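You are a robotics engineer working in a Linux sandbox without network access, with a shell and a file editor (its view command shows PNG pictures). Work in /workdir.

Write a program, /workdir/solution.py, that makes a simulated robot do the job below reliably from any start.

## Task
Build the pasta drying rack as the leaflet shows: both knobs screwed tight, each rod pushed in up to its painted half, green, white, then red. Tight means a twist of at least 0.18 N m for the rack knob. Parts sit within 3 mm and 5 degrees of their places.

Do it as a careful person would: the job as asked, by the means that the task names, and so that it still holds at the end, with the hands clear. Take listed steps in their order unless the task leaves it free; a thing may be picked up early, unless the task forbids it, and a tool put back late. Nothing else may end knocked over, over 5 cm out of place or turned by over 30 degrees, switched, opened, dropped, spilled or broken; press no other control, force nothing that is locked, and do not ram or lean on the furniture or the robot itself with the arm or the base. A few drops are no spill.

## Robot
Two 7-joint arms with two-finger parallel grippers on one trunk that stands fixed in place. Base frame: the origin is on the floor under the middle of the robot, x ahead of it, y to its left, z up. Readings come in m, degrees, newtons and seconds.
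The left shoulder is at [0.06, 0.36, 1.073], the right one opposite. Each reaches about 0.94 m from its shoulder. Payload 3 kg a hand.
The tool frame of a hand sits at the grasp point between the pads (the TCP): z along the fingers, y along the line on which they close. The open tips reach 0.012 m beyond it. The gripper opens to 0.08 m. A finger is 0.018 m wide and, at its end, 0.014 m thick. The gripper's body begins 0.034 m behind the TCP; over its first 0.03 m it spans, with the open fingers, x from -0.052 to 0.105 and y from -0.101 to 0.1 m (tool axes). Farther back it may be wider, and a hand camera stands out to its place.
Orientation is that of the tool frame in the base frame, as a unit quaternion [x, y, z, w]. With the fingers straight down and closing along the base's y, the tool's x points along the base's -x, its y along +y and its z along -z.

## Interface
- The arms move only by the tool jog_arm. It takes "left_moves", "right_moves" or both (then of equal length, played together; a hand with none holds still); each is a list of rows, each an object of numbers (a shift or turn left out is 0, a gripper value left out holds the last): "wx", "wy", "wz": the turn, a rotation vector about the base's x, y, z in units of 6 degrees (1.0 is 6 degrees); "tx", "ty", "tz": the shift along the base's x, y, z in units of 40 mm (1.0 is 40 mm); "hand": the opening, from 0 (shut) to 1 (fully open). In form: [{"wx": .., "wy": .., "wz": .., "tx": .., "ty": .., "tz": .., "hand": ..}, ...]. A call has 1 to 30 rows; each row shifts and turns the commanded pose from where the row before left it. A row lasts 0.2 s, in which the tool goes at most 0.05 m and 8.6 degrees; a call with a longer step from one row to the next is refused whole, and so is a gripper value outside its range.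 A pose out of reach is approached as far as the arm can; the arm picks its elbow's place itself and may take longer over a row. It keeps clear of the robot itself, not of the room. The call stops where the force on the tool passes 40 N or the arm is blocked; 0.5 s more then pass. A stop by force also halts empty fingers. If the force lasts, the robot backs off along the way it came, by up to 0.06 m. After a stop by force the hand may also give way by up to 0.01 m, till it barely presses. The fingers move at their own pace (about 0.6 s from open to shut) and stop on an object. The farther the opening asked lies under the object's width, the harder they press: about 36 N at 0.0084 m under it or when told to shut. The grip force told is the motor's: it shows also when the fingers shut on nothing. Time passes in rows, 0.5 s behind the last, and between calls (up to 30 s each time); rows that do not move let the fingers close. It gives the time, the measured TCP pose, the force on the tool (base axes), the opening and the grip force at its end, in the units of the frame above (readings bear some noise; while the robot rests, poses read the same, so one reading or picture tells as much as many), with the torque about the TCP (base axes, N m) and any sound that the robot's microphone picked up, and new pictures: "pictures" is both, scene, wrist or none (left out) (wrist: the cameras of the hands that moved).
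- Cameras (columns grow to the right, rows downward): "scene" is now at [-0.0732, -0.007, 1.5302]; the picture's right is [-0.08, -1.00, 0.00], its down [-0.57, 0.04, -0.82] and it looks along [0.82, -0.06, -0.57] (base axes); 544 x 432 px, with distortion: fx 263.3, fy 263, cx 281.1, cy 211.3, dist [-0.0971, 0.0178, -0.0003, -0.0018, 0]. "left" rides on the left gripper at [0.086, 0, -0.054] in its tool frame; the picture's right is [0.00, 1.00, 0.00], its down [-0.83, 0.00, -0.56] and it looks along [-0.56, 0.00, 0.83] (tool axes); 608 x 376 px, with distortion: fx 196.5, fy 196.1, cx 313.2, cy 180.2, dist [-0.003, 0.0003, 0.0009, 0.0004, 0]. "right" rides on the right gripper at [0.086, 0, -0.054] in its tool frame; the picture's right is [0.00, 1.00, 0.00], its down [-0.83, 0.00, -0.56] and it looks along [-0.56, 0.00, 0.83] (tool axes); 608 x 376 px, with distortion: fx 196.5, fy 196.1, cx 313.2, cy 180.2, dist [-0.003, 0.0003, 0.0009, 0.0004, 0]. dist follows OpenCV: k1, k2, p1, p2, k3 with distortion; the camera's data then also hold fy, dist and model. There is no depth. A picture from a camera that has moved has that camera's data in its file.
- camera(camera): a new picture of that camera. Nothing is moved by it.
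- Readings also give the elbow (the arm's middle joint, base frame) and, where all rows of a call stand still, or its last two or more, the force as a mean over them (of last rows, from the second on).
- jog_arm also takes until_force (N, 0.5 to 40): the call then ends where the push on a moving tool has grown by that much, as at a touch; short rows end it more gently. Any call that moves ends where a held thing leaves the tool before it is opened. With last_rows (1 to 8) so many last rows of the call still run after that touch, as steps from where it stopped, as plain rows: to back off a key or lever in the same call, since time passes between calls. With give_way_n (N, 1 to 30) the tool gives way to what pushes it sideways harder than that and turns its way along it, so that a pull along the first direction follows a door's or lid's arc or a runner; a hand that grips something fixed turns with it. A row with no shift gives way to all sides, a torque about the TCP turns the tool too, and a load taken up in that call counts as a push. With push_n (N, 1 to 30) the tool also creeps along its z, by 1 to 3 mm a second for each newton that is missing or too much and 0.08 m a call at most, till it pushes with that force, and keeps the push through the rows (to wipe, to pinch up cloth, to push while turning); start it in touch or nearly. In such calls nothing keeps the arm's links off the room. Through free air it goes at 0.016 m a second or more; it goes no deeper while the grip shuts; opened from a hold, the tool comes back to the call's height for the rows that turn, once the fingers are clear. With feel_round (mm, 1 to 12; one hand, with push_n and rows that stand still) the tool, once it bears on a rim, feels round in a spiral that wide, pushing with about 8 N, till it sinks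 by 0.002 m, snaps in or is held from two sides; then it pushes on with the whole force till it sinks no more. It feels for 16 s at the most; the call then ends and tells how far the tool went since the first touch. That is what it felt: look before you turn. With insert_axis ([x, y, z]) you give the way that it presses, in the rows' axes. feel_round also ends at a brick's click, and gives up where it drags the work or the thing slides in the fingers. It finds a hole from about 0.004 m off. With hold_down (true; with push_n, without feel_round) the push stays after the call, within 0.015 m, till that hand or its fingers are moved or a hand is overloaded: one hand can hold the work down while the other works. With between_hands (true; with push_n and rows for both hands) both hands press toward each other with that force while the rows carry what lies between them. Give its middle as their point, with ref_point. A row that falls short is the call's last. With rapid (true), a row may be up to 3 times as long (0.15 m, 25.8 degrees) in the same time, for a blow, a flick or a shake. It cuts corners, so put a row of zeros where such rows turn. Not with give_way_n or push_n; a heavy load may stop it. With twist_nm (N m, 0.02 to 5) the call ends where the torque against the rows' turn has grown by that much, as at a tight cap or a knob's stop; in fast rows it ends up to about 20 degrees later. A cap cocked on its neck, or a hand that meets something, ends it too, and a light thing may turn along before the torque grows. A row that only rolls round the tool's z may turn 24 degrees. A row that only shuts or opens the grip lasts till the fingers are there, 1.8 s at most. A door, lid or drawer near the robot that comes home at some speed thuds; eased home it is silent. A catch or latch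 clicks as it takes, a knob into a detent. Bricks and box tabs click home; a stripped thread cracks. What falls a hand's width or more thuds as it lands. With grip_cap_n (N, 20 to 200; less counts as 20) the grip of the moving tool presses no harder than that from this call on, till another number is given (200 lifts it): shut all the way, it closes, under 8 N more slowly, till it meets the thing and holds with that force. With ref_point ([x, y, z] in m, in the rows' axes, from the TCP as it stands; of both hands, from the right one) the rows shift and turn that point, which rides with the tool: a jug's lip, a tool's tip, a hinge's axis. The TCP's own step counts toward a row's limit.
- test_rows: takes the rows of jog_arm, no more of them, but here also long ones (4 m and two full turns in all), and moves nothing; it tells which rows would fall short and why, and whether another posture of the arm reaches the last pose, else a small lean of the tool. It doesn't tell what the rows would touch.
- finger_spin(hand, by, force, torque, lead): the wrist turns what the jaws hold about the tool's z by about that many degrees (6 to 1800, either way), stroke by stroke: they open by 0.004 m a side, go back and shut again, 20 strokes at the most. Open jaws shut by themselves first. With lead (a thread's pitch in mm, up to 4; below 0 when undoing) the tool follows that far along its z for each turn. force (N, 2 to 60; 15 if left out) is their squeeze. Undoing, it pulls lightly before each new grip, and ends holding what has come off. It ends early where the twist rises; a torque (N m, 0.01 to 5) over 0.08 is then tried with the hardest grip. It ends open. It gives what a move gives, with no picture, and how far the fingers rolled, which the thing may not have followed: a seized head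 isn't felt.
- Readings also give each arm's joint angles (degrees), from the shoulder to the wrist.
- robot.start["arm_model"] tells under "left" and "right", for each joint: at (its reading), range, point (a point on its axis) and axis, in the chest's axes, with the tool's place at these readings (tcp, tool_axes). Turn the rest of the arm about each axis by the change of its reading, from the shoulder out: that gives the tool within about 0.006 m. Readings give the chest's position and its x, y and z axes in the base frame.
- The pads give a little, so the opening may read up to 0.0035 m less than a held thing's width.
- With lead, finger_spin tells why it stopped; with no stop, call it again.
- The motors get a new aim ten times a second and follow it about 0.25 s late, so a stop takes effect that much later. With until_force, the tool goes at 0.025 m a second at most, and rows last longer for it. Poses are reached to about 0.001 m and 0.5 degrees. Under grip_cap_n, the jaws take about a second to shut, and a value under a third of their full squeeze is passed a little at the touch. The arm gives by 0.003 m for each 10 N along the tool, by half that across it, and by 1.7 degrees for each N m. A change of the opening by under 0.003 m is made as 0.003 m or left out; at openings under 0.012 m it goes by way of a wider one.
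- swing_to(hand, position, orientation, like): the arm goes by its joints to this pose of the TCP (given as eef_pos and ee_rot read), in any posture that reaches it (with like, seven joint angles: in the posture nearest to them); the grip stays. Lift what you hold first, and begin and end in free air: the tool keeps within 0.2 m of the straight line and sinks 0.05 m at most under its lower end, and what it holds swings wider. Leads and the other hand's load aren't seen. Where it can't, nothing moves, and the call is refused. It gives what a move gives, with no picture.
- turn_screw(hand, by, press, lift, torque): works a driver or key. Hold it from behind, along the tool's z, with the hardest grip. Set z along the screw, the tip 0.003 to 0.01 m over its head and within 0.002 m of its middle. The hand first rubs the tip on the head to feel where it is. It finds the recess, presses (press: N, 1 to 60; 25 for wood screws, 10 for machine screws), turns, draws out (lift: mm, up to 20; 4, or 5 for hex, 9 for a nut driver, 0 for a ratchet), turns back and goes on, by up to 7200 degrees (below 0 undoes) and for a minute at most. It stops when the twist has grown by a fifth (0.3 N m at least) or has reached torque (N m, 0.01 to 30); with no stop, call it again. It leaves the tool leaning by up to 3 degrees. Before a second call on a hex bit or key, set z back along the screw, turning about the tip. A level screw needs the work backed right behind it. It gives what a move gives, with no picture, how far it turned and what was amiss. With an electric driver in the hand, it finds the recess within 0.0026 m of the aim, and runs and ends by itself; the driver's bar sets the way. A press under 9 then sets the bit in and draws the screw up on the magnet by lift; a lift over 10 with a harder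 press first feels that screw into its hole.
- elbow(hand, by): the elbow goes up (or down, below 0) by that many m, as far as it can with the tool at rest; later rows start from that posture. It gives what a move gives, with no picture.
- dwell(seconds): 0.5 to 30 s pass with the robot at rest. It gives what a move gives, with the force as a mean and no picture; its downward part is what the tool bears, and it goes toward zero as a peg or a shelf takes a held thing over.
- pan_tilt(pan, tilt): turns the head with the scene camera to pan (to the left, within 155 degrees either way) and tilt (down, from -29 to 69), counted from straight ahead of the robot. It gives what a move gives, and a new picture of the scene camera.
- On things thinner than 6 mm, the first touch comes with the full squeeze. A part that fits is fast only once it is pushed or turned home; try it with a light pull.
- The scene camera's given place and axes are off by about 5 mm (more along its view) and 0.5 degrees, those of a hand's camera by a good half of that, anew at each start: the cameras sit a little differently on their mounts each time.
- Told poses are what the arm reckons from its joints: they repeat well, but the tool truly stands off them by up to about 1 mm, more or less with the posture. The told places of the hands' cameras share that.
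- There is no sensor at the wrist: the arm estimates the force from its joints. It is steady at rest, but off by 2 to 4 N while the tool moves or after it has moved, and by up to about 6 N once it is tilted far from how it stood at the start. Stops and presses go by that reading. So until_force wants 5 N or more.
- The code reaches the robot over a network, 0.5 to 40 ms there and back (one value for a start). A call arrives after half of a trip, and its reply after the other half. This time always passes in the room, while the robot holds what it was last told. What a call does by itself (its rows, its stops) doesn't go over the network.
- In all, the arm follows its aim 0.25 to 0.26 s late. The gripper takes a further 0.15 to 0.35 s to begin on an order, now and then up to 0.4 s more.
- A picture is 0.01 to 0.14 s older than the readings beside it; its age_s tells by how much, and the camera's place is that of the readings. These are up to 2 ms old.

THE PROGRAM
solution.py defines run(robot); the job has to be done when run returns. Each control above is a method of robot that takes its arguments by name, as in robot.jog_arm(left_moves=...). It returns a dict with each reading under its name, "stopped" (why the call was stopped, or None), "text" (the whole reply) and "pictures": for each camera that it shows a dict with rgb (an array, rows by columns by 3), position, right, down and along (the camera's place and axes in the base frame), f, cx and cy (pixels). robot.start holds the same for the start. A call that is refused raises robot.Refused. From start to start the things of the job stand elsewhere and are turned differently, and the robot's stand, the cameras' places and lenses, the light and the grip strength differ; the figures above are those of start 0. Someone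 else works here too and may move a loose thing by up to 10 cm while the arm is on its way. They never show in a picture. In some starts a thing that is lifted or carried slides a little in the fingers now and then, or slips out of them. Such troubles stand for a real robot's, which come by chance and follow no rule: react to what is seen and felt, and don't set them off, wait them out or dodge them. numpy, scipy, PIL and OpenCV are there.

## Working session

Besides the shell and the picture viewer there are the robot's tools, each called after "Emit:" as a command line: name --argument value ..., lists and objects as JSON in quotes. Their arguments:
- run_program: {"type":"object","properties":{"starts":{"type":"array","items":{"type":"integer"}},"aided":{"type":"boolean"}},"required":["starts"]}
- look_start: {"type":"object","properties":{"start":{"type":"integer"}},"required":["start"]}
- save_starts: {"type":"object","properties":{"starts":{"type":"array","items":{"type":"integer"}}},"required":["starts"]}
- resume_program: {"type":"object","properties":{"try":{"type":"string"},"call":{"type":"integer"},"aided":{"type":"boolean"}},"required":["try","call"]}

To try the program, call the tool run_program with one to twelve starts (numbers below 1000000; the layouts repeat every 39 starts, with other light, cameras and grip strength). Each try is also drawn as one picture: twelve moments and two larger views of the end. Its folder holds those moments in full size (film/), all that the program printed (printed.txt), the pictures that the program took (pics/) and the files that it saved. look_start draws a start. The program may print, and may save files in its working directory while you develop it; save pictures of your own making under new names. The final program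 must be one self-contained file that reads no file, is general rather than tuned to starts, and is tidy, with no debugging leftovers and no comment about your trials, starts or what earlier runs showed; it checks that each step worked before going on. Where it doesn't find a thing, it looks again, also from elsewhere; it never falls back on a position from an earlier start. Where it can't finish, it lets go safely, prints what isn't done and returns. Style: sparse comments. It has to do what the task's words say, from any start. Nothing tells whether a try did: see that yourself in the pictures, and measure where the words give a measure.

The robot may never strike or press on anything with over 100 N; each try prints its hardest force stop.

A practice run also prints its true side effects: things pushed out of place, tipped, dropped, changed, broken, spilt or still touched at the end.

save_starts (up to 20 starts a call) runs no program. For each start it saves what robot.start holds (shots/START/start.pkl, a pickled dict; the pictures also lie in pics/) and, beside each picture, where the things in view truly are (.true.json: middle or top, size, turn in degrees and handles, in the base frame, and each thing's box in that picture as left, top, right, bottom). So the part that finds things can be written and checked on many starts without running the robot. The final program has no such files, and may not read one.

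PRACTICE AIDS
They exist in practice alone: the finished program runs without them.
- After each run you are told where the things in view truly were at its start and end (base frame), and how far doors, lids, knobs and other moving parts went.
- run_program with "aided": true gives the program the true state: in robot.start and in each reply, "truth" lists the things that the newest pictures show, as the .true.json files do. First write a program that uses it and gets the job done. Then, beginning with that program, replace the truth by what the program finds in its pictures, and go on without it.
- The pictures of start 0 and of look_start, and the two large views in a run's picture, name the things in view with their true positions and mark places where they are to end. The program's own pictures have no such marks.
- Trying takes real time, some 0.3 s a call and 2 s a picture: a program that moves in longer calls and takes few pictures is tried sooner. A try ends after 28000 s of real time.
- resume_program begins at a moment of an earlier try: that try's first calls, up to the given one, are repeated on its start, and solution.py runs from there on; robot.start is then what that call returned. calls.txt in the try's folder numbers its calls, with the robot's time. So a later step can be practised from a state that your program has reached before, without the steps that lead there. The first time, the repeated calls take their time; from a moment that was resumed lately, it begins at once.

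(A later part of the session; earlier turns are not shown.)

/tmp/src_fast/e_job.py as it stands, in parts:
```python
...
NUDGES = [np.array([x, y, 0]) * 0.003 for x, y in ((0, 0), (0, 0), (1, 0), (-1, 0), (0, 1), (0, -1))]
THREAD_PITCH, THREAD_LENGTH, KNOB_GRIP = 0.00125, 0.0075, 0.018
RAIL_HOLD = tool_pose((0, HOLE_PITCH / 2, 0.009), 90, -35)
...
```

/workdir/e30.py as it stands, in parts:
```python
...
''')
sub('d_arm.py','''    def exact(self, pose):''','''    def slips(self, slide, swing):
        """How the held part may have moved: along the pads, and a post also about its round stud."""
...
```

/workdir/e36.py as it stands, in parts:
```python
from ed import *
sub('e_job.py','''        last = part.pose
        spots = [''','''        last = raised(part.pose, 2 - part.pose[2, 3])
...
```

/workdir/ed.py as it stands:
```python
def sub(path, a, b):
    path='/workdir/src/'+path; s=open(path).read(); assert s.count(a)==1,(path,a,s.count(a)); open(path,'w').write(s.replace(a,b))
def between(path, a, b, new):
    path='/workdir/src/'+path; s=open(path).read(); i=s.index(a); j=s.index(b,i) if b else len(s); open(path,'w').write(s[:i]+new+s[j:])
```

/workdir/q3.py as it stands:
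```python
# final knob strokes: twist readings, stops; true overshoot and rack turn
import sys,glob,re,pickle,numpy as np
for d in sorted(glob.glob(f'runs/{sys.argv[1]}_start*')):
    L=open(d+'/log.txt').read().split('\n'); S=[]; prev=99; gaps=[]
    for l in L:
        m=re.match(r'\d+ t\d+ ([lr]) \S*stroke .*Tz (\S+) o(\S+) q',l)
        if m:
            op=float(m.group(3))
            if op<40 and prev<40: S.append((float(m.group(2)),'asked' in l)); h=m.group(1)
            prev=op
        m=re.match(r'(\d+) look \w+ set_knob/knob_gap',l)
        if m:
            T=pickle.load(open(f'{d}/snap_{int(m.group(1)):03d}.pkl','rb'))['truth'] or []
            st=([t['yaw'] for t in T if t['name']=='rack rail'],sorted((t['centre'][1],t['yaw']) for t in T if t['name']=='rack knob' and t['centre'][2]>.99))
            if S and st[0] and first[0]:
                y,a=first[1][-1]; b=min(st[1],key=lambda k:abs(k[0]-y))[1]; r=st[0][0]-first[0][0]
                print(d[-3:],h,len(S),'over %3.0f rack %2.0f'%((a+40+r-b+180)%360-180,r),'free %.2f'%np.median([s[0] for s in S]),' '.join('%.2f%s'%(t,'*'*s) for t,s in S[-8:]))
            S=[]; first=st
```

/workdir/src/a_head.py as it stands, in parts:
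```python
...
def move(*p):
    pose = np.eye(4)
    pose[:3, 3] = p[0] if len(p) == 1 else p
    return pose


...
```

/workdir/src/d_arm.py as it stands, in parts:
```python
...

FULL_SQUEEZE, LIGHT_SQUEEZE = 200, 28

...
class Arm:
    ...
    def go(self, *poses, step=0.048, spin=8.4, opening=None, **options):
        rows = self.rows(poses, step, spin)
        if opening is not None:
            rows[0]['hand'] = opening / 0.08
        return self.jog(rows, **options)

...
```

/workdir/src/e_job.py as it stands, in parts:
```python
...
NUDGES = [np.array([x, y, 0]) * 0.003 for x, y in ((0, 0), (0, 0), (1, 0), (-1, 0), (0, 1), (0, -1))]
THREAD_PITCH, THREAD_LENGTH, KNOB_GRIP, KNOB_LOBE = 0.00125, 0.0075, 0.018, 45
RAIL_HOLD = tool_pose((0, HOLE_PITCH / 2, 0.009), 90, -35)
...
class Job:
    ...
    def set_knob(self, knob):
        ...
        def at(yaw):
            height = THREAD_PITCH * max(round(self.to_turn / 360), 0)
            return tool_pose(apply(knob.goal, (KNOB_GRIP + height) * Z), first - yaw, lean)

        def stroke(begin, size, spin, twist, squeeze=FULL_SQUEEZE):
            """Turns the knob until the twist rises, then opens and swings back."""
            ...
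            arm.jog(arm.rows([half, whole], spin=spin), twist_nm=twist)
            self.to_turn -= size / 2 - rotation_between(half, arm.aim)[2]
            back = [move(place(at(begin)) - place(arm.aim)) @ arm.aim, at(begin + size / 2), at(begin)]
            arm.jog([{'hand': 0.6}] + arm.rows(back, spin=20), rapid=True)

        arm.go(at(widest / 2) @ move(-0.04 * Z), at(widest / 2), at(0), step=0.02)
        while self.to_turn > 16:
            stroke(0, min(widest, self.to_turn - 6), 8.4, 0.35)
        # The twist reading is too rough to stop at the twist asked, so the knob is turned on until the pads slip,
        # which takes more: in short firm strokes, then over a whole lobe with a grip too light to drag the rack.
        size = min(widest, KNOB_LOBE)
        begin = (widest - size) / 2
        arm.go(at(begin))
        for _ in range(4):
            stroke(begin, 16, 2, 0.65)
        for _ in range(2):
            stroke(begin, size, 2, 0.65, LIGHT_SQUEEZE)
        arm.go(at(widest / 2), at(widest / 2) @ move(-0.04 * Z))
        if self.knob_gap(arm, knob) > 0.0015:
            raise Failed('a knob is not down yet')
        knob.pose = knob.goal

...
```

Emit:
run_program --starts '[315,316,317,318,319,320,321,322,335,337,338,340]' --aided true

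```text
start 315: the program ran to its end; ended at 999 s after 583 calls; force stops 0; side effects: none; picture: runs/034_start315/film.png
truly, at the start (base frame, m): rack post middle [0.739, 0.398, 0.89], turned -90.0 degrees; rack post middle [0.811, 0.398, 0.89], turned -90.0 degrees; rack rail middle [0.682, 0.133, 0.797], turned -90.0 degrees; green drying rod middle [0.731, -0.107, 0.79], turned -90.0 degrees; green drying rod middle [0.731, -0.249, 0.79], turned -90.0 degrees; white drying rod middle [0.731, -0.071, 0.79], turned -90.0 degrees; white drying rod middle [0.731, -0.179, 0.79], turned -90.0 degrees; white drying rod middle [0.731, -0.287, 0.79], turned -90.0 degrees; red drying rod middle [0.731, -0.143, 0.79], turned -90.0 degrees; red drying rod middle [0.731, -0.215, 0.79], turned -90.0 degrees; rack knob middle [0.66, 0.478, 0.807], turned -90.0 degrees; rack knob middle [0.66, 0.398, 0.807], turned -90.0 degrees; rail board middle [0.682, 0.133, 0.771], turned -90.0 degrees; rod board middle [0.731, -0.178, 0.774], turned -90.0 degrees; pasta rack base middle [0.82, 0.133, 0.779], turned -90.0 degrees
truly, at the end (base frame, m): rack post middle [0.817, -0.006, 0.881], turned -92.0 degrees; rack post middle [0.822, 0.274, 0.881], turned -92.0 degrees; rack rail middle [0.82, 0.135, 0.973], turned -91.0 degrees; green drying rod middle [0.821, 0.239, 0.973], turned -90.0 degrees; green drying rod middle [0.82, 0.204, 0.973], turned -90.0 degrees; white drying rod middle [0.82, 0.169, 0.973], turned -90.0 degrees; white drying rod middle [0.819, 0.134, 0.973], turned -88.0 degrees; white drying rod middle [0.819, 0.099, 0.973], turned -90.0 degrees; red drying rod middle [0.818, 0.064, 0.973], turned -91.0 degrees; red drying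 rod middle [0.818, 0.029, 0.973], turned -90.0 degrees; rack knob middle [0.817, -0.006, 1.001], turned -72.0 degrees; rack knob middle [0.821, 0.274, 1.001], turned -95.0 degrees; post board middle [0.735, 0.453, 0.783], turned -90.0 degrees
Trouble: a part slipped out of the fingers
The rack is built.

start 316: the program ran to its end; ended at 950 s after 545 calls; force stops 0; side effects: none; picture: runs/034_start316/film.png
truly, at the start (base frame, m): rack post middle [0.739, 0.398, 0.89], turned -90.0 degrees; rack post middle [0.811, 0.398, 0.89], turned -90.0 degrees; rack rail middle [0.682, 0.133, 0.797], turned -90.0 degrees; green drying rod middle [0.735, -0.116, 0.79], turned -90.0 degrees; green drying rod middle [0.735, -0.258, 0.79], turned -90.0 degrees; white drying rod middle [0.735, -0.08, 0.79], turned -90.0 degrees; white drying rod middle [0.735, -0.188, 0.79], turned -90.0 degrees; white drying rod middle [0.735, -0.296, 0.79], turned -90.0 degrees; red drying rod middle [0.735, -0.152, 0.79], turned -90.0 degrees; red drying rod middle [0.735, -0.224, 0.79], turned -90.0 degrees; rack knob middle [0.66, 0.478, 0.807], turned -90.0 degrees; rack knob middle [0.66, 0.398, 0.807], turned -90.0 degrees; rail board middle [0.682, 0.133, 0.771], turned -90.0 degrees
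truly, at the end (base frame, m): rack post middle [0.816, -0.004, 0.881], turned -92.0 degrees; rack post middle [0.822, 0.275, 0.881], turned -93.0 degrees; rack rail middle [0.819, 0.135, 0.973], turned -91.0 degrees; green drying rod middle [0.821, 0.24, 0.973], turned -91.0 degrees; green drying rod middle [0.82, 0.205, 0.973], turned -92.0 degrees; white drying rod middle [0.819, 0.17, 0.973], turned -91.0 degrees; white drying rod middle [0.818, 0.135, 0.973], turned -90.0 degrees; white drying rod middle [0.818, 0.1, 0.973], turned -91.0 degrees; red drying rod middle [0.817, 0.065, 0.973], turned -91.0 degrees; red drying rod middle [0.816, 0.03, 0.973], turned -90.0 degrees; rack knob middle [0.816, -0.004, 1.001], turned -75.0 degrees; rack knob middle [0.822, 0.275, 1.001], turned -101.0 degrees; post board middle [0.735, 0.453, 0.783], turned -90.0 degrees
The rack is built.

start 317: the program ran to its end; ended at 979 s after 544 calls; force stops 0; side effects: none; picture: runs/034_start317/film.png
truly, at the start (base frame, m): rack post middle [0.739, 0.298, 0.89], turned -90.0 degrees; rack post middle [0.811, 0.298, 0.89], turned -90.0 degrees; rack rail middle [0.682, 0.033, 0.797], turned -90.0 degrees; green drying rod middle [0.706, -0.207, 0.79], turned -91.0 degrees; green drying rod middle [0.702, -0.349, 0.79], turned -91.0 degrees; white drying rod middle [0.707, -0.171, 0.79], turned -91.0 degrees; white drying rod middle [0.704, -0.279, 0.79], turned -91.0 degrees; white drying rod middle [0.701, -0.387, 0.79], turned -91.0 degrees; red drying rod middle [0.705, -0.243, 0.79], turned -91.0 degrees; red drying rod middle [0.703, -0.315, 0.79], turned -91.0 degrees; rack knob middle [0.66, 0.378, 0.807], turned -90.0 degrees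; rack knob middle [0.66, 0.298, 0.807], turned -90.0 degrees; rail board middle [0.682, 0.033, 0.771], turned -90.0 degrees; pasta rack base middle [0.82, 0.033, 0.779], turned -90.0 degrees; rod board middle [0.704, -0.278, 0.774], turned -91.0 degrees; post board middle [0.735, 0.353, 0.783], turned -90.0 degrees
truly, at the end (base frame, m): rack post middle [0.817, -0.106, 0.881], turned -93.0 degrees; rack post middle [0.825, 0.173, 0.881], turned -93.0 degrees; rack rail middle [0.821, 0.034, 0.973], turned -92.0 degrees; green drying rod middle [0.824, 0.139, 0.973], turned -90.0 degrees; green drying rod middle [0.823, 0.104, 0.973], turned -92.0 degrees; white drying rod middle [0.822, 0.069, 0.973], turned -91.0 degrees; white drying rod middle [0.82, 0.034, 0.973], turned -91.0 degrees; white drying rod middle [0.82, -0.001, 0.973], turned -91.0 degrees; red drying rod middle [0.818, -0.036, 0.973], turned -91.0 degrees; red drying rod middle [0.818, -0.071, 0.973], turned -91.0 degrees; rack knob middle [0.817, -0.106, 1.001], turned -55.0 degrees; rack knob middle [0.825, 0.173, 1.001], turned -78.0 degrees; post board middle [0.735, 0.353, 0.783], turned -90.0 degrees
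The rack is built.

start 318: the program ran to its end; ended at 935 s after 524 calls; force stops 0; side effects: none; picture: runs/034_start318/film.png
truly, at the start (base frame, m): rack post middle [0.739, 0.348, 0.89], turned -90.0 degrees; rack post middle [0.811, 0.348, 0.89], turned -90.0 degrees; rack rail middle [0.682, 0.083, 0.797], turned -90.0 degrees; green drying rod middle [0.727, -0.165, 0.79], turned -90.0 degrees; green drying rod middle [0.726, -0.306, 0.79], turned -91.0 degrees; white drying rod middle [0.728, -0.129, 0.79], turned -90.0 degrees; white drying rod middle [0.727, -0.237, 0.79], turned -90.0 degrees; white drying rod middle [0.726, -0.345, 0.79], turned -90.0 degrees; red drying rod middle [0.727, -0.201, 0.79], turned -90.0 degrees; red drying rod middle [0.726, -0.273, 0.79], turned -90.0 degrees; rack knob middle [0.66, 0.428, 0.807], turned -90.0 degrees; rack knob middle [0.66, 0.348, 0.807], turned -90.0 degrees; rail board middle [0.682, 0.083, 0.771], turned -90.0 degrees; post board middle [0.735, 0.403, 0.783], turned -90.0 degrees; rod board middle [0.727, -0.236, 0.774], turned -90.0 degrees; pasta rack base middle [0.82, 0.083, 0.779], turned -90.0 degrees
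truly, at the end (base frame, m): rack post middle [0.817, -0.057, 0.881], turned -94.0 degrees; rack post middle [0.829, 0.223, 0.881], turned -94.0 degrees; rack rail middle [0.822, 0.083, 0.973], turned -93.0 degrees; green drying rod middle [0.827, 0.188, 0.973], turned -91.0 degrees; green drying rod middle [0.825, 0.153, 0.973], turned -93.0 degrees; white drying rod middle [0.824, 0.118, 0.973], turned -91.0 degrees; white drying rod middle [0.822, 0.083, 0.973], turned -92.0 degrees; white drying rod middle [0.821, 0.048, 0.973], turned -92.0 degrees; red drying rod middle [0.819, 0.013, 0.973], turned -93.0 degrees; red drying rod middle [0.817, -0.022, 0.973], turned -93.0 degrees; rack knob middle [0.817, -0.057, 1.001], turned -73.0 degrees; rack knob middle [0.829, 0.223, 1.001], turned -74.0 degrees; post board middle [0.735, 0.403, 0.783], turned -90.0 degrees
The rack is built.

start 319: the program ran to its end; ended at 978 s after 556 calls; force stops 0; side effects: none; picture: runs/034_start319/film.png
truly, at the start (base frame, m): rack post middle [0.789, 0.298, 0.89], turned -90.0 degrees; rack post middle [0.861, 0.298, 0.89], turned -90.0 degrees; rack rail middle [0.732, 0.033, 0.797], turned -90.0 degrees; green drying rod middle [0.808, -0.21, 0.79], turned -89.0 degrees; green drying rod middle [0.809, -0.351, 0.79], turned -89.0 degrees; white drying rod middle [0.807, -0.174, 0.79], turned -89.0 degrees; white drying rod middle [0.808, -0.282, 0.79], turned -89.0 degrees; white drying rod middle [0.81, -0.39, 0.79], turned -89.0 degrees; red drying rod middle [0.808, -0.246, 0.79], turned -89.0 degrees; red drying rod middle [0.809, -0.318, 0.79], turned -89.0 degrees; rack knob middle [0.71, 0.378, 0.807], turned -90.0 degrees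; rack knob middle [0.71, 0.298, 0.807], turned -90.0 degrees; post board middle [0.785, 0.353, 0.783], turned -90.0 degrees; rail board middle [0.732, 0.033, 0.771], turned -90.0 degrees; rod board middle [0.808, -0.281, 0.774], turned -89.0 degrees; pasta rack base middle [0.87, 0.033, 0.779], turned -90.0 degrees
truly, at the end (base frame, m): rack post middle [0.831, -0.106, 0.881], turned -91.0 degrees; rack post middle [0.832, 0.174, 0.881], turned -91.0 degrees; rack rail middle [0.831, 0.035, 0.973], turned -90.0 degrees; green drying rod middle [0.83, 0.139, 0.973], turned -89.0 degrees; green drying rod middle [0.83, 0.104, 0.973], turned -90.0 degrees; white drying rod middle [0.83, 0.069, 0.973], turned -89.0 degrees; white drying rod middle [0.83, 0.034, 0.973], turned -90.0 degrees; white drying rod middle [0.83, -0.001, 0.973], turned -90.0 degrees; red drying rod middle [0.83, -0.036, 0.973], turned -90.0 degrees; red drying rod middle [0.83, -0.071, 0.973], turned -90.0 degrees; rack knob middle [0.831, -0.106, 1.001], turned -51.0 degrees; rack knob middle [0.831, 0.174, 1.001], turned -80.0 degrees
The rack is built.

start 320: the program ran to its end; ended at 939 s after 536 calls; force stops 0; side effects: none; picture: runs/034_start320/film.png
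truly, at the start (base frame, m): rack post middle [0.739, 0.298, 0.89], turned -90.0 degrees; rack post middle [0.811, 0.298, 0.89], turned -90.0 degrees; rack rail middle [0.682, 0.033, 0.797], turned -90.0 degrees; green drying rod middle [0.735, -0.216, 0.79], turned -90.0 degrees; green drying rod middle [0.735, -0.358, 0.79], turned -90.0 degrees; white drying rod middle [0.735, -0.18, 0.79], turned -90.0 degrees; white drying rod middle [0.735, -0.288, 0.79], turned -90.0 degrees; white drying rod middle [0.735, -0.396, 0.79], turned -90.0 degrees; red drying rod middle [0.735, -0.252, 0.79], turned -90.0 degrees; red drying rod middle [0.735, -0.324, 0.79], turned -90.0 degrees; rack knob middle [0.66, 0.378, 0.807], turned -90.0 degrees; rack knob middle [0.66, 0.298, 0.807], turned -90.0 degrees; rail board middle [0.682, 0.033, 0.771], turned -90.0 degrees; rod board middle [0.735, -0.287, 0.774], turned -90.0 degrees; post board middle [0.735, 0.353, 0.783], turned -90.0 degrees
truly, at the end (base frame, m): rack post middle [0.819, -0.107, 0.881], turned -91.0 degrees; rack post middle [0.82, 0.173, 0.881], turned -91.0 degrees; rack rail middle [0.819, 0.034, 0.973], turned -90.0 degrees; green drying rod middle [0.819, 0.139, 0.973], turned -89.0 degrees; green drying rod middle [0.819, 0.104, 0.973], turned -90.0 degrees; white drying rod middle [0.819, 0.069, 0.973], turned -90.0 degrees; white drying rod middle [0.819, 0.034, 0.973], turned -90.0 degrees; white drying rod middle [0.819, -0.001, 0.973], turned -90.0 degrees; red drying rod middle [0.818, -0.036, 0.973], turned -90.0 degrees; red drying rod middle [0.819, -0.071, 0.973], turned -89.0 degrees; rack knob middle [0.819, -0.107, 1.001], turned -49.0 degrees; rack knob middle [0.82, 0.173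, 1.001], turned -75.0 degrees; post board middle [0.735, 0.353, 0.783], turned -90.0 degrees
The rack is built.

start 321: the program ran to its end; ended at 1098 s after 625 calls; force stops 0; side effects: none; picture: runs/034_start321/film.png
truly, at the start (base frame, m): rack post middle [0.78, 0.344, 0.89], turned -89.0 degrees; rack post middle [0.852, 0.346, 0.89], turned -89.0 degrees; rack rail middle [0.732, 0.083, 0.797], turned -90.0 degrees; green drying rod middle [0.769, -0.158, 0.79], turned -88.0 degrees; green drying rod middle [0.773, -0.3, 0.79], turned -88.0 degrees; white drying rod middle [0.768, -0.122, 0.79], turned -88.0 degrees; white drying rod middle [0.771, -0.23, 0.79], turned -88.0 degrees; white drying rod middle [0.774, -0.338, 0.79], turned -88.0 degrees; red drying rod middle [0.77, -0.194, 0.79], turned -88.0 degrees; red drying rod middle [0.772, -0.266, 0.79], turned -88.0 degrees; rack knob middle [0.699, 0.422, 0.807], turned -89.0 degrees; rack knob middle [0.701, 0.342, 0.807], turned -89.0 degrees; rod board middle [0.771, -0.229, 0.774], turned -88.0 degrees; rail board middle [0.732, 0.083, 0.771], turned -90.0 degrees; post board middle [0.775, 0.399, 0.783], turned -89.0 degrees
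truly, at the end (base frame, m): rack post middle [0.839, -0.068, 0.881], turned -97.0 degrees; rack post middle [0.869, 0.21, 0.881], turned -97.0 degrees; rack rail middle [0.854, 0.072, 0.973], turned -96.0 degrees; green drying rod middle [0.866, 0.176, 0.973], turned -93.0 degrees; green drying rod middle [0.862, 0.141, 0.973], turned -96.0 degrees; white drying rod middle [0.858, 0.106, 0.973], turned -95.0 degrees; white drying rod middle [0.854, 0.072, 0.973], turned -95.0 degrees; white drying rod middle [0.85, 0.037, 0.973], turned -97.0 degrees; red drying rod middle [0.846, 0.002, 0.973], turned -96.0 degrees; red drying rod middle [0.841, -0.033, 0.973], turned -96.0 degrees; rack knob middle [0.839, -0.068, 1.001], turned -61.0 degrees; rack knob middle [0.869, 0.21, 1.001], turned -88.0 degrees
Trouble: the left arm was stopped
The rack is built.

start 322: the program ran to its end; ended at 999 s after 562 calls; force stops 0; side effects: none; picture: runs/034_start322/film.png
truly, at the start (base frame, m): rack post middle [0.739, 0.398, 0.89], turned -90.0 degrees; rack post middle [0.811, 0.398, 0.89], turned -90.0 degrees; rack rail middle [0.682, 0.133, 0.797], turned -90.0 degrees; green drying rod middle [0.735, -0.116, 0.79], turned -90.0 degrees; green drying rod middle [0.735, -0.258, 0.79], turned -90.0 degrees; white drying rod middle [0.735, -0.08, 0.79], turned -90.0 degrees; white drying rod middle [0.735, -0.188, 0.79], turned -90.0 degrees; white drying rod middle [0.735, -0.296, 0.79], turned -90.0 degrees; red drying rod middle [0.735, -0.152, 0.79], turned -90.0 degrees; red drying rod middle [0.735, -0.224, 0.79], turned -90.0 degrees; rack knob middle [0.66, 0.478, 0.807], turned -90.0 degrees; rack knob middle [0.66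, 0.398, 0.807], turned -90.0 degrees; rod board middle [0.735, -0.187, 0.774], turned -90.0 degrees; rail board middle [0.682, 0.133, 0.771], turned -90.0 degrees
truly, at the end (base frame, m): rack post middle [0.82, -0.003, 0.881], turned -92.0 degrees; rack post middle [0.826, 0.277, 0.881], turned -92.0 degrees; rack rail middle [0.822, 0.137, 0.973], turned -91.0 degrees; green drying rod middle [0.824, 0.242, 0.973], turned -91.0 degrees; green drying rod middle [0.824, 0.207, 0.973], turned -89.0 degrees; white drying rod middle [0.823, 0.172, 0.973], turned -91.0 degrees; white drying rod middle [0.822, 0.137, 0.973], turned -90.0 degrees; white drying rod middle [0.821, 0.102, 0.973], turned -91.0 degrees; red drying rod middle [0.821, 0.067, 0.973], turned -91.0 degrees; red drying rod middle [0.82, 0.032, 0.973], turned -90.0 degrees; rack knob middle [0.82, -0.003, 1.001], turned -75.0 degrees; rack knob middle [0.826, 0.277, 1.001], turned -85.0 degrees; post board middle [0.735, 0.453, 0.783], turned -90.0 degrees
The rack is built.

start 335: the program ran to its end; ended at 1067 s after 648 calls; force stops 0; side effects: none; picture: runs/034_start335/film.png
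truly, at the start (base frame, m): rack post middle [0.789, 0.398, 0.89], turned -90.0 degrees; rack post middle [0.861, 0.398, 0.89], turned -90.0 degrees; rack rail middle [0.732, 0.133, 0.797], turned -90.0 degrees; green drying rod middle [0.785, -0.116, 0.79], turned -90.0 degrees; green drying rod middle [0.785, -0.258, 0.79], turned -90.0 degrees; white drying rod middle [0.785, -0.08, 0.79], turned -90.0 degrees; white drying rod middle [0.785, -0.188, 0.79], turned -90.0 degrees; white drying rod middle [0.785, -0.296, 0.79], turned -90.0 degrees; red drying rod middle [0.785, -0.152, 0.79], turned -90.0 degrees; red drying rod middle [0.785, -0.224, 0.79], turned -90.0 degrees; rack knob middle [0.71, 0.478, 0.807], turned -90.0 degrees; rack knob middle [0.71, 0.398, 0.807], turned -90.0 degrees; rod board middle [0.785, -0.187, 0.774], turned -90.0 degrees; rail board middle [0.732, 0.133, 0.771], turned -90.0 degrees; pasta rack base middle [0.87, 0.133, 0.779], turned -90.0 degrees; post board middle [0.785, 0.453, 0.783], turned -90.0 degrees
truly, at the end (base frame, m): rack post middle [0.849, -0.003, 0.881], turned -93.0 degrees; rack post middle [0.859, 0.277, 0.881], turned -94.0 degrees; rack rail middle [0.854, 0.137, 0.973], turned -92.0 degrees; green drying rod middle [0.857, 0.242, 0.973], turned -92.0 degrees; green drying rod middle [0.856, 0.206, 0.973], turned -90.0 degrees; white drying rod middle [0.855, 0.171, 0.973], turned -89.0 degrees; white drying rod middle [0.854, 0.136, 0.973], turned -90.0 degrees; white drying rod middle [0.852, 0.102, 0.973], turned -91.0 degrees; red drying rod middle [0.851, 0.067, 0.973], turned -92.0 degrees; red drying rod middle [0.85, 0.032, 0.973], turned -92.0 degrees; rack knob middle [0.849,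 -0.003, 1.001], turned -70.0 degrees; rack knob middle [0.859, 0.277, 1.001], turned -72.0 degrees; post board middle [0.785, 0.453, 0.783], turned -90.0 degrees
The rack is built.

start 337: the program ran to its end; ended at 1071 s after 609 calls; force stops 0; side effects: none; picture: runs/034_start337/film.png
truly, at the start (base frame, m): rack post middle [0.789, 0.398, 0.89], turned -90.0 degrees; rack post middle [0.861, 0.398, 0.89], turned -90.0 degrees; rack rail middle [0.732, 0.133, 0.797], turned -90.0 degrees; green drying rod middle [0.785, -0.116, 0.79], turned -90.0 degrees; green drying rod middle [0.785, -0.258, 0.79], turned -90.0 degrees; white drying rod middle [0.785, -0.08, 0.79], turned -90.0 degrees; white drying rod middle [0.785, -0.188, 0.79], turned -90.0 degrees; white drying rod middle [0.785, -0.296, 0.79], turned -90.0 degrees; red drying rod middle [0.785, -0.152, 0.79], turned -90.0 degrees; red drying rod middle [0.785, -0.224, 0.79], turned -90.0 degrees; rack knob middle [0.71, 0.478, 0.807], turned -90.0 degrees; rack knob middle [0.71, 0.398, 0.807], turned -90.0 degrees; rail board middle [0.732, 0.133, 0.771], turned -90.0 degrees; rod board middle [0.785, -0.187, 0.774], turned -90.0 degrees; pasta rack base middle [0.87, 0.133, 0.779], turned -90.0 degrees
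truly, at the end (base frame, m): rack post middle [0.846, -0.007, 0.881], turned -90.0 degrees; rack post middle [0.846, 0.273, 0.881], turned -91.0 degrees; rack rail middle [0.846, 0.134, 0.973], turned -90.0 degrees; green drying rod middle [0.845, 0.238, 0.973], turned -90.0 degrees; green drying rod middle [0.845, 0.203, 0.973], turned -88.0 degrees; white drying rod middle [0.845, 0.169, 0.973], turned -90.0 degrees; white drying rod middle [0.845, 0.133, 0.973], turned -88.0 degrees; white drying rod middle [0.845, 0.099, 0.973], turned -89.0 degrees; red drying rod middle [0.845, 0.064, 0.973], turned -89.0 degrees; red drying rod middle [0.845, 0.029, 0.973], turned -89.0 degrees; rack knob middle [0.846, -0.007, 1.001], turned -58.0 degrees; rack knob middle [0.846, 0.273, 1.001], turned -67.0 degrees; post board middle [0.785, 0.453, 0.783], turned -90.0 degrees
The rack is built.

start 338: the program ran to its end; ended at 1025 s after 589 calls; force stops 0; side effects: none; picture: runs/034_start338/film.png
truly, at the start (base frame, m): rack post middle [0.789, 0.448, 0.89], turned -90.0 degrees; rack post middle [0.861, 0.448, 0.89], turned -90.0 degrees; rack rail middle [0.732, 0.183, 0.797], turned -90.0 degrees; green drying rod middle [0.78, -0.062, 0.79], turned -91.0 degrees; green drying rod middle [0.776, -0.203, 0.79], turned -91.0 degrees; white drying rod middle [0.781, -0.026, 0.79], turned -91.0 degrees; white drying rod middle [0.778, -0.134, 0.79], turned -91.0 degrees; white drying rod middle [0.775, -0.242, 0.79], turned -91.0 degrees; red drying rod middle [0.779, -0.098, 0.79], turned -91.0 degrees; red drying rod middle [0.777, -0.17, 0.79], turned -91.0 degrees; rack knob middle [0.71, 0.528, 0.807], turned -90.0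 degrees; rack knob middle [0.71, 0.448, 0.807], turned -90.0 degrees; rod board middle [0.778, -0.133, 0.774], turned -91.0 degrees; rail board middle [0.732, 0.183, 0.771], turned -90.0 degrees
truly, at the end (base frame, m): rack post middle [0.85, 0.043, 0.881], turned -92.0 degrees; rack post middle [0.852, 0.323, 0.881], turned -91.0 degrees; rack rail middle [0.851, 0.183, 0.973], turned -90.0 degrees; green drying rod middle [0.852, 0.288, 0.973], turned -90.0 degrees; green drying rod middle [0.851, 0.254, 0.973], turned -91.0 degrees; white drying rod middle [0.851, 0.219, 0.973], turned -90.0 degrees; white drying rod middle [0.851, 0.183, 0.973], turned -86.0 degrees; white drying rod middle [0.851, 0.148, 0.973], turned -90.0 degrees; red drying rod middle [0.85, 0.113, 0.973], turned -89.0 degrees; red drying rod middle [0.85, 0.078, 0.973], turned -89.0 degrees; rack knob middle [0.85, 0.043, 1.001], turned -66.0 degrees; rack knob middle [0.852, 0.323, 1.001], turned -63.0 degrees; post board middle [0.785, 0.503, 0.783], turned -90.0 degrees
The rack is built.

start 340: the program ran to its end; ended at 1039 s after 596 calls; force stops 0; side effects: none; picture: runs/034_start340/film.png
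truly, at the start (base frame, m): rack post middle [0.789, 0.448, 0.89], turned -90.0 degrees; rack post middle [0.861, 0.448, 0.89], turned -90.0 degrees; rack rail middle [0.732, 0.183, 0.797], turned -90.0 degrees; green drying rod middle [0.794, -0.056, 0.79], turned -89.0 degrees; green drying rod middle [0.796, -0.198, 0.79], turned -90.0 degrees; white drying rod middle [0.794, -0.02, 0.79], turned -89.0 degrees; white drying rod middle [0.795, -0.128, 0.79], turned -89.0 degrees; white drying rod middle [0.796, -0.236, 0.79], turned -89.0 degrees; red drying rod middle [0.795, -0.092, 0.79], turned -89.0 degrees; red drying rod middle [0.795, -0.164, 0.79], turned -89.0 degrees; rack knob middle [0.71, 0.528, 0.807], turned -90.0 degrees; rack knob middle [0.71, 0.448, 0.807], turned -90.0 degrees; rail board middle [0.732, 0.183, 0.771], turned -90.0 degrees; rod board middle [0.795, -0.127, 0.774], turned -89.0 degrees
truly, at the end (base frame, m): rack post middle [0.845, 0.045, 0.881], turned -93.0 degrees; rack post middle [0.855, 0.324, 0.881], turned -93.0 degrees; rack rail middle [0.85, 0.185, 0.973], turned -92.0 degrees; green drying rod middle [0.853, 0.29, 0.973], turned -92.0 degrees; green drying rod middle [0.852, 0.255, 0.973], turned -90.0 degrees; white drying rod middle [0.85, 0.22, 0.973], turned -91.0 degrees; white drying rod middle [0.849, 0.185, 0.973], turned -90.0 degrees; white drying rod middle [0.848, 0.15, 0.973], turned -89.0 degrees; red drying rod middle [0.847, 0.115, 0.973], turned -91.0 degrees; red drying rod middle [0.846, 0.08, 0.973], turned -91.0 degrees; rack knob middle [0.845, 0.045, 1.001], turned -65.0 degrees; rack knob middle [0.855, 0.324, 1.001], turned -75.0 degrees; post board middle [0.785, 0.503, 0.783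], turned -90.0 degrees
The rack is built.
```

```bash
cd /workdir && export OMP_NUM_THREADS=1 && python3 q3.py 034 | cut -c1-200; grep -n -B12 -A14 "FAILED" runs/034_start321/log.txt | cut -c1-260 | head -60
```

```text
315 l 31 over  10 rack -1 free 0.07 0.17 0.01 0.23 0.04* 0.36 0.39 0.34 0.18
315 l 15 over   7 rack  0 free 0.23 0.01 0.23 0.42 0.42 0.21 0.42 0.34 0.36
316 l 29 over  11 rack -1 free 0.07 -0.11 0.07 0.37 0.46 0.37 0.40 0.29* 0.04*
316 l 15 over  10 rack -1 free 0.17 0.15 0.09 0.65 0.75 0.63 0.64 0.62 0.63
317 r 21 over  12 rack -1 free 0.05 0.02 0.03 0.30 0.25 0.19 0.26 0.27 0.34
317 l 20 over  11 rack  0 free 0.15 -0.02 0.10 0.23 0.51 0.30 0.63 0.32 0.19
318 r 21 over  18 rack -2 free 0.17 0.00 0.12 0.29 0.12* 0.64 0.70 0.51 0.38
318 l 15 over  12 rack  0 free 0.05 0.03 0.01 -0.12* 0.45 -0.17* 0.55 0.14 0.27
319 r 22 over   9 rack -1 free 0.09 0.06 0.03 0.30 0.50 0.38 0.42 0.34 0.48
319 l 21 over  12 rack  0 free -0.03 -0.09 -0.21 0.05 0.30 0.20 0.13 0.00 0.19
320 r 20 over   7 rack  0 free 0.08 0.10 0.02 0.28 0.25 0.08 0.13 0.19 0.20
320 l 20 over   8 rack  0 free 0.03 0.12 -0.15 0.15 -0.20* 0.30 0.15 -0.08 0.08
321 r 25 over  12 rack  0 free 0.02 0.11* 0.01 0.41 0.49 0.23* 0.04* 0.40 0.02*
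321 l 20 over  13 rack -4 free -0.08 -0.07 -0.13 0.23 0.63 0.62 0.47 0.09 -0.02
321 l 7 over  48 rack -2 free 0.30 -0.08 0.30 0.20 0.32 0.13 0.45 0.34
322 l 30 over  11 rack -2 free -0.03 -0.09 0.01 0.35 0.17* 0.31 0.46 0.16 0.22
322 l 15 over  11 rack  0 free 0.04 0.06 0.16 0.21 0.26 0.04* -0.14* 0.39 0.38
335 l 37 over  10 rack -1 free 0.10 0.11 0.04 0.44 0.26* 0.16* 0.62 0.26 0.52
335 l 20 over  11 rack -1 free 0.07 0.02 -0.02 0.23 0.47 0.36 0.46 0.30 0.12
337 l 38 over   9 rack  0 free 0.23 0.14 0.27 0.14 0.10 0.36 0.27 0.43 0.53
337 l 20 over   9 rack  0 free 0.19 0.11 0.24 0.10 0.09 0.37 0.27 0.10 0.17
338 l 32 over  16 rack -1 free -0.02 -0.08 0.06 0.01 -0.04* 0.10 0.30 0.14 0.05
338 l 21 over   9 rack  0 free 0.06 0.15 0.12 0.10 0.21* 0.20* -0.23* 0.08 0.06
340 l 32 over  14 rack -1 free 0.05 -0.04 0.06 0.29 0.08* 0.37 0.29 0.29 0.33
340 l 20 over  19 rack -2 free 0.07 0.00 0.01 0.21 0.68 0.58 0.54 0.31 0.32
346-324 t649 l set_knob/stroke [838.5 220.9 1006.2] e [-0.5 -0.4 0.2] [0.3 -0.2 0.3] F [1 -1 0] Tz 0.06 o47.5 q [26 43 -21 72 10 54 20] 
347-325 t650 l set_knob/stroke [838.6 220.9 1006.4] e [-0.4 -0.4 0.4] [0.3 -0.2 0.3] F [1 -1 1] Tz -0.01 o31.0 q [26 43 -21 72 10 54 20] 
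348-326 t653 l set_knob/stroke [838.9 221.4 1006.5] e [-0.1 0.1 0.5] [0.2 -0.1 0.9] F [1 -1 -0] Tz 0.62 o30.4 q [22 42 -16 73 11 52 3] 
349-327 t655 l set_knob/stroke [838.8 221.3 1005.8] e [-0.2 0.0 -0.2] [-0.0 -0.2 0.2] F [-0 -1 1] Tz -0.01 o48.4 q [25 43 -21 71 10 54 20] 
350-328 t657 l set_knob/stroke [838.7 220.9 1005.7] e [-0.3 -0.4 -0.3] [-0.0 -0.2 0.2] F [-0 -2 1] Tz -0.22 o31.1 q [25 43 -21 71 10 54 19] 
351-329 t660 l set_knob/stroke [838.9 221.7 1005.9] e [-0.1 0.4 -0.1] [0.2 -0.1 1.0] F [0 1 -0] Tz 0.47 o30.4 q [22 42 -16 73 10 52 3] 
352-330 t662 l set_knob/stroke [838.9 221.7 1006.2] e [-0.1 0.4 0.2] [0.2 0.0 -0.1] F [0 -0 1] Tz 0.01 o48.4 q [25 43 -20 71 9 54 19] 
353-331 t664 l set_knob/stroke [838.8 221.2 1006.1] e [-0.2 -0.1 0.1] [0.2 0.0 -0.1] F [-0 0 0] Tz -0.05 o31.4 q [25 43 -20 71 9 54 19] 
354-332 t674 l set_knob/stroke [839.5 223.1 1006.7] e [0.5 1.8 0.7] [0.3 -0.3 0.3] F [1 2 2] Tz 0.09 o28.6 q [14 41 -8 71 14 54 -30] 
355-333 t676 l set_knob/stroke [838.8 221.0 1005.9] e [-0.2 -0.3 -0.1] [-0.0 -0.2 0.2] F [1 -1 0] Tz -0.06 o47.9 q [26 43 -21 71 10 54 19] 
356-334 t678 l set_knob/stroke [838.7 220.4 1006.8] e [-0.3 -0.9 0.8] [0.0 -0.3 -0.1] F [1 -2 1] Tz -0.14 o30.8 q [26 43 -21 72 10 54 19] 
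357-335 t683 l set_knob/stroke [838.6 220.0 1006.1] e [-0.4 -1.3 0.1] [0.3 -0.2 10.9] F [-0 1 1] Tz -0.02 o2.2 q [17 41 -10 73 12 52 -18] stopped in row 19 (left hand): the held thing left the tool; the commanded pose is now the measured one
358:FAILED the left arm was stopped
359-336 t684 l <lambda> [838.6 220.3 1006.1] e [0.0 0.3 0.0] [-0.1 -0.1 0.2] F [0 1 1] Tz 0.13 o10.0 q [17 41 -10 73 12 52 -18] 
360-337 t686 l <lambda> [828.6 223.8 1044.3] e [-0.3 0.2 -0.4] [-0.0 0.0 0.1] F [-1 -1 -1] Tz -0.03 o10.0 q [17 37 -10 74 11 55 -17] 
361-338 t688 l <lambda> [479.6 499.6 1099.3] e [-0.4 -0.4 -0.7] [-0.5 -0.1 0.2] F [0 -1 -1] Tz -0.05 o10.0 q [6 -21 -22 135 -8 65 -12] 
362-339 t689 r <lambda> [480.4 -500.4 1100.2] e [0.4 -0.4 0.2] [-0.1 0.1 -0.1] F [4 -1 -0] Tz 0.14 o55.9 q [2 -20 -19 135 -7 65 -12] 
363-340 t690 r <lambda> [479.9 -500.6 1140.9] e [-0.1 -0.6 0.9] [-0.1 0.1 -0.1] F [1 0 0] Tz 0.11 o55.9 q [2 -22 -18 130 -7 71 -12] 
364-341 t691 r <lambda> [479.7 -500.1 1100.9] e [-0.3 -0.1 0.9] [-0.1 0.1 -0.1] F [2 -0 0] Tz -0.02 o55.9 q [2 -20 -18 135 -7 65 -12] 
365-342 t694 l set_knob/knob_gap [769.9 233.8 1063.0] e [-0.2 0.3 0.0] [-0.0 0.3 0.2] F [-0 0 -0] Tz -0.02 o48.0 q [21 20 -12 102 7 34 -4] 
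366-344 look left set_knob/knob_gap
367-      fit 0.2s 0.94 base d31.7 err[1.9 -1.2] -0.3
368-      fit 0.0s 1.00 knob d4.4 err[0.3 -0.7 -0.1]
369-345 t698 l <lambda>/set_knob [863.8 211.6 1006.4] e [-0.6 0.2 0.4] [0.0 -0.4 -0.2] F [0 -1 -1] Tz -0.1 o48.0 q [31 58 -33 49 4 68 69] 
370-346 t700 l <lambda>/set_knob [864.0 211.4 1006.0] e [-0.4 -0.0 0.0] [-0.1 -0.2 -0.3] F [0 0 -0] Tz -0.07 o48.0 q [26 44 -20 73 4 42 23] 
371-347 t702 l set_knob/stroke [864.1 211.9 1006.1] e [-0.3 0.5 0.1] [-0.0 -0.2 -0.2] F [-1 0 -0] Tz -0.08 o31.2 q [26 44 -20 73 4 42 23] 
372-348 t706 l set_knob/stroke [863.8 211.8 1006.2] e [-0.6 0.4 0.2] [0.2 0.0 0.6] F [-0 -1 2] Tz 0.3 o30.6 q [20 42 -12 75 7 39 5] 
```

```bash
cd /workdir && export OMP_NUM_THREADS=1 && python3 q3.py 031 | cut -c1-32 | awk '{printf "%s%s:%s/%s  ", $1,$2,$5,$7} END{print ""}'; cat > q6.py <<'E'
# openings before/after the last strokes of each knob, and the rack's shift seen after them
import sys,glob,re
for d in sorted(glob.glob(f'runs/{sys.argv[1]}_start*')):
    S=[];prev=99;show=False
    for l in open(d+'/log.txt'):
        m=re.match(r'\d+ t\d+ ([lr]) \S*stroke .*Tz (\S+) o(\S+) q',l)
        if m:
            op=float(m.group(3))
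            if op<40 and prev<40: S.append('%.1f>%.1f%s'%(prev,op,'*'*('asked' in l)))
            prev=op
        if re.match(r'\d+ look \w+ set_knob/knob_gap',l) and S: show=True; continue
        if show: print(d[-3:],' '.join(S[-7:]),l.split()[4]); S=[]; show=False
E
python3 q6.py 034; echo; python3 q6.py 031
```

```text
281r:10/0  281l:6/0  282r:6/0  282l:3/0  283l:9/0  283l:12/0  284r:14/0  284l:6/0  285r:15/0  285l:13/0  286l:13/0  286l:10/-1  289l:14/-1  289l:10/0  296r:12/-1  296l:14/0  298r:4/-1  298l:5/0  300l:12/-1  300l:21/0  301l:12/-4  301l:10/-2  308r:8/0  308l:7/0  
315 30.8>30.8 30.9>31.1 30.7>30.9* 30.7>30.9 30.7>30.9 30.7>30.7 30.7>30.7 d3.5
315 30.7>30.7 31.1>31.2 30.7>31.1 30.7>31.1 30.7>31.1 30.7>30.7 30.7>30.7 d1.0
316 30.6>30.6 31.2>31.2 30.7>30.9 30.7>30.9 30.7>30.8 30.6>30.5* 30.6>31.0* d5.3
316 31.4>31.4 30.9>30.9 30.7>30.9 30.6>30.8 30.6>30.9 30.6>30.6 30.6>30.7 d1.7
317 31.2>31.2 30.4>30.4 31.2>30.8 31.2>30.8 31.2>30.8 31.2>31.2 31.2>31.2 d3.2
317 31.2>31.2 30.8>30.4 30.8>30.8 31.2>30.8 31.2>30.8 31.2>31.2 31.2>31.2 d3.4
318 31.1>31.1 31.1>31.1 30.6>30.8* 30.6>30.8 30.6>30.8 30.8>30.8 30.8>30.8 d10.2
318 30.8>30.8 30.6>30.6* 30.8>30.6 31.0>30.6* 31.0>30.4 31.3>31.3 31.3>31.3 d1.8
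319 30.6>30.6 30.6>30.6 31.1>30.6 31.1>30.6 31.1>30.6 31.3>31.3 31.3>31.3 d2.4
319 31.1>31.1 30.6>30.6 31.0>30.6 31.1>30.6 31.1>30.4 31.3>31.3 31.3>31.3 d0.9
320 31.0>31.0 30.6>30.6 31.2>30.6 31.2>30.6 31.2>30.6 31.4>31.4 31.4>31.4 d1.2
320 31.1>31.1 30.5>30.6 30.6>30.6* 31.0>30.6 31.0>30.5 31.3>31.3 31.2>31.3 d1.6
321 31.0>31.0 30.8>30.8 31.1>30.7 31.1>31.1* 31.0>31.0* 31.2>31.1 31.2>30.9* d1.1
321 30.7>30.6 30.5>30.5 30.6>30.5 31.0>30.4 31.1>30.4 31.4>28.6 30.8>2.2 d31.7
321 2.2>31.2 31.2>30.6 31.1>30.7 31.0>30.8 31.0>30.8 31.2>31.1 31.1>30.9 d7.9
322 30.7>30.7 31.1>31.1 30.7>30.7* 30.7>30.7 30.7>30.7 30.8>30.7 30.7>30.7 d9.4
322 30.5>30.5 30.9>30.7 31.1>30.9 30.9>30.9* 30.8>30.8* 30.9>30.9 30.9>30.9 d0.8
335 30.7>30.7 31.3>31.3 30.7>30.7* 30.7>30.7* 30.7>30.7 30.7>30.7 30.7>30.7 d1.9
335 31.3>31.3 30.7>30.4 30.7>30.7 31.0>30.7 31.0>30.7 31.3>31.3 31.3>31.3 d2.4
337 31.6>31.6 31.3>31.3 30.9>31.6 30.9>31.6 30.9>31.6 30.9>30.9 30.9>30.9 d2.0
337 31.3>31.3 30.9>30.9 30.9>30.9 31.3>30.9 31.3>30.9 31.3>31.3 31.3>31.3 d0.7
338 31.1>31.1 31.1>31.1 30.5>30.5* 30.5>30.5 30.8>30.8 31.1>30.8 31.3>30.8 d3.5
338 30.5>30.5 30.5>30.5 30.5>30.5* 30.8>30.5* 30.8>30.5* 31.3>31.3 31.3>31.3 d2.9
340 30.8>30.8 31.2>31.2 30.4>30.6* 30.6>30.6 30.4>30.6 30.8>30.8 30.8>30.8 d3.9
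340 31.2>31.2 30.4>30.4 30.8>30.4 31.2>30.6 31.2>30.6 31.4>31.2 31.2>31.2 d6.2

281 31.4>30.9 31.4>31.0 31.2>31.2 31.0>31.4 31.0>31.4 30.9>31.4 30.9>31.4 d1.4
281 30.9>30.9 31.4>30.9 31.4>30.9 31.4>30.9 31.4>30.9 31.4>30.9 31.4>30.9 d0.8
282 30.7>30.7 31.0>30.7 31.3>30.7 31.3>30.7 31.3>30.7 31.3>30.7 31.3>31.0 d1.1
282 30.7>30.7 31.3>30.7 31.3>30.7 31.3>30.7 31.3>30.7 31.3>30.7 31.3>30.7 d0.7
283 30.4>30.4 30.8>30.4 31.2>30.4 31.2>30.4 31.2>30.4 31.2>30.4 31.2>30.4 d2.9
283 31.2>31.2 30.4>30.8 30.4>30.8 30.4>30.8 30.4>30.8 30.4>30.8 30.4>30.8 d1.0
284 30.9>30.9 31.2>31.0 31.0>31.2 30.7>31.3 30.7>31.3 30.7>31.3 30.7>31.3 d2.3
284 30.9>30.7 31.2>30.7 31.2>30.7 31.2>30.9 31.2>30.7 31.2>30.7 31.2>30.7 d1.8
285 30.9>30.9 30.6>30.6 30.6>30.6 30.6>30.6 31.2>31.1 30.9>30.9* 30.7>30.9* d1.8
285 30.8>30.8 30.6>30.7 30.6>30.6 30.6>30.6 30.6>30.6 30.6>30.6 30.6>30.6 d0.5
286 31.2>31.2 30.8>31.2 30.8>31.2 30.8>31.2 30.8>31.2 30.8>31.2 30.8>31.2 d1.0
286 31.2>31.2 30.8>31.2 30.8>31.2 30.8>31.2 30.8>31.2 30.8>31.2 30.8>31.2 d2.5
289 30.6>30.6 30.8>30.6* 31.2>30.6 31.2>30.6 31.2>30.6 31.2>30.6 31.2>30.6 d3.2
289 30.6>30.6 31.2>30.8 31.2>30.8 31.2>30.8 31.0>30.8 31.0>30.8 31.0>30.8 d1.0
296 30.6>30.6 30.6>30.6 30.7>30.7 30.6>30.6 31.0>31.0 31.0>31.0* 30.5>30.6* d1.6
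296 30.6>30.6 31.2>30.8 31.1>31.0 31.0>31.0 31.1>31.0 31.0>31.0 31.0>31.1 d1.4
298 30.7>30.7 31.0>30.7 31.2>30.8 31.2>30.8 31.2>30.7 31.2>30.7 31.2>30.8 d1.6
298 30.8>30.8 31.3>30.8 31.3>30.8 31.3>30.8 31.3>30.8 31.2>30.8 31.2>30.8 d1.2
300 31.4>31.4 30.7>30.7 30.7>30.7 30.7>30.7 30.7>30.4 30.7>30.7 30.7>30.7 d2.8
300 31.4>30.7 31.4>30.7 31.0>31.0 31.0>31.4 30.7>31.4 30.4>30.7* 30.4>31.4 d1.6
301 31.1>31.1 30.5>30.5 30.5>30.5 30.5>30.5 30.5>30.5 30.5>30.5 30.5>30.5 d18.8
301 30.5>30.5 31.1>30.5 31.3>30.5 31.3>30.5 31.1>30.5 31.1>30.5 31.1>30.5 d11.0
308 30.8>30.8 31.3>30.8 31.6>30.8 31.6>30.8 31.6>30.8 31.6>30.8 31.6>30.8 d1.1
308 30.8>30.8 31.3>30.8 31.6>30.8 31.6>30.8 31.6>30.8 31.6>30.8 31.6>30.8 d1.9
```

```bash
cd /workdir && export OMP_NUM_THREADS=1 && cp -r src old/src_v8a && python3 - <<'E'
from ed import *
between('e_job.py','        # The twist reading is too rough','        arm.go(at(widest / 2), at(widest / 2) @ move(-0.04 * Z))','''        # The twist reading is too rough to stop at the twist asked, so the knob is turned on until the pads slip,
        # which takes more. Short, lighter strokes at several angles to its lobes neither roll nor drag the rack.
        for begin in np.clip(widest / 2 + np.array([-23, -8, 7] * 2), 0, widest - 16):
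            arm.go(at(begin))
            stroke(begin, 16, 2, 0.65, LIGHT_SQUEEZE)
''')
sub('e_job.py','THREAD_PITCH, THREAD_LENGTH, KNOB_GRIP, KNOB_LOBE = 0.00125, 0.0075, 0.018, 45','THREAD_PITCH, THREAD_LENGTH, KNOB_GRIP = 0.00125, 0.0075, 0.018')
sub('d_arm.py','FULL_SQUEEZE, LIGHT_SQUEEZE = 200, 28','FULL_SQUEEZE, LIGHT_SQUEEZE = 200, 34')
E
timeout 560 python3 mock.py 0 2>&1 | cut -c1-200 | head -3; ./mk.sh
```

```text
The rack is built.
0: 823s 339c 103p; 
enter_rod:1443<set_rod:1500 held g rail 1 [(-13, 0)]
1633 solution.py
```

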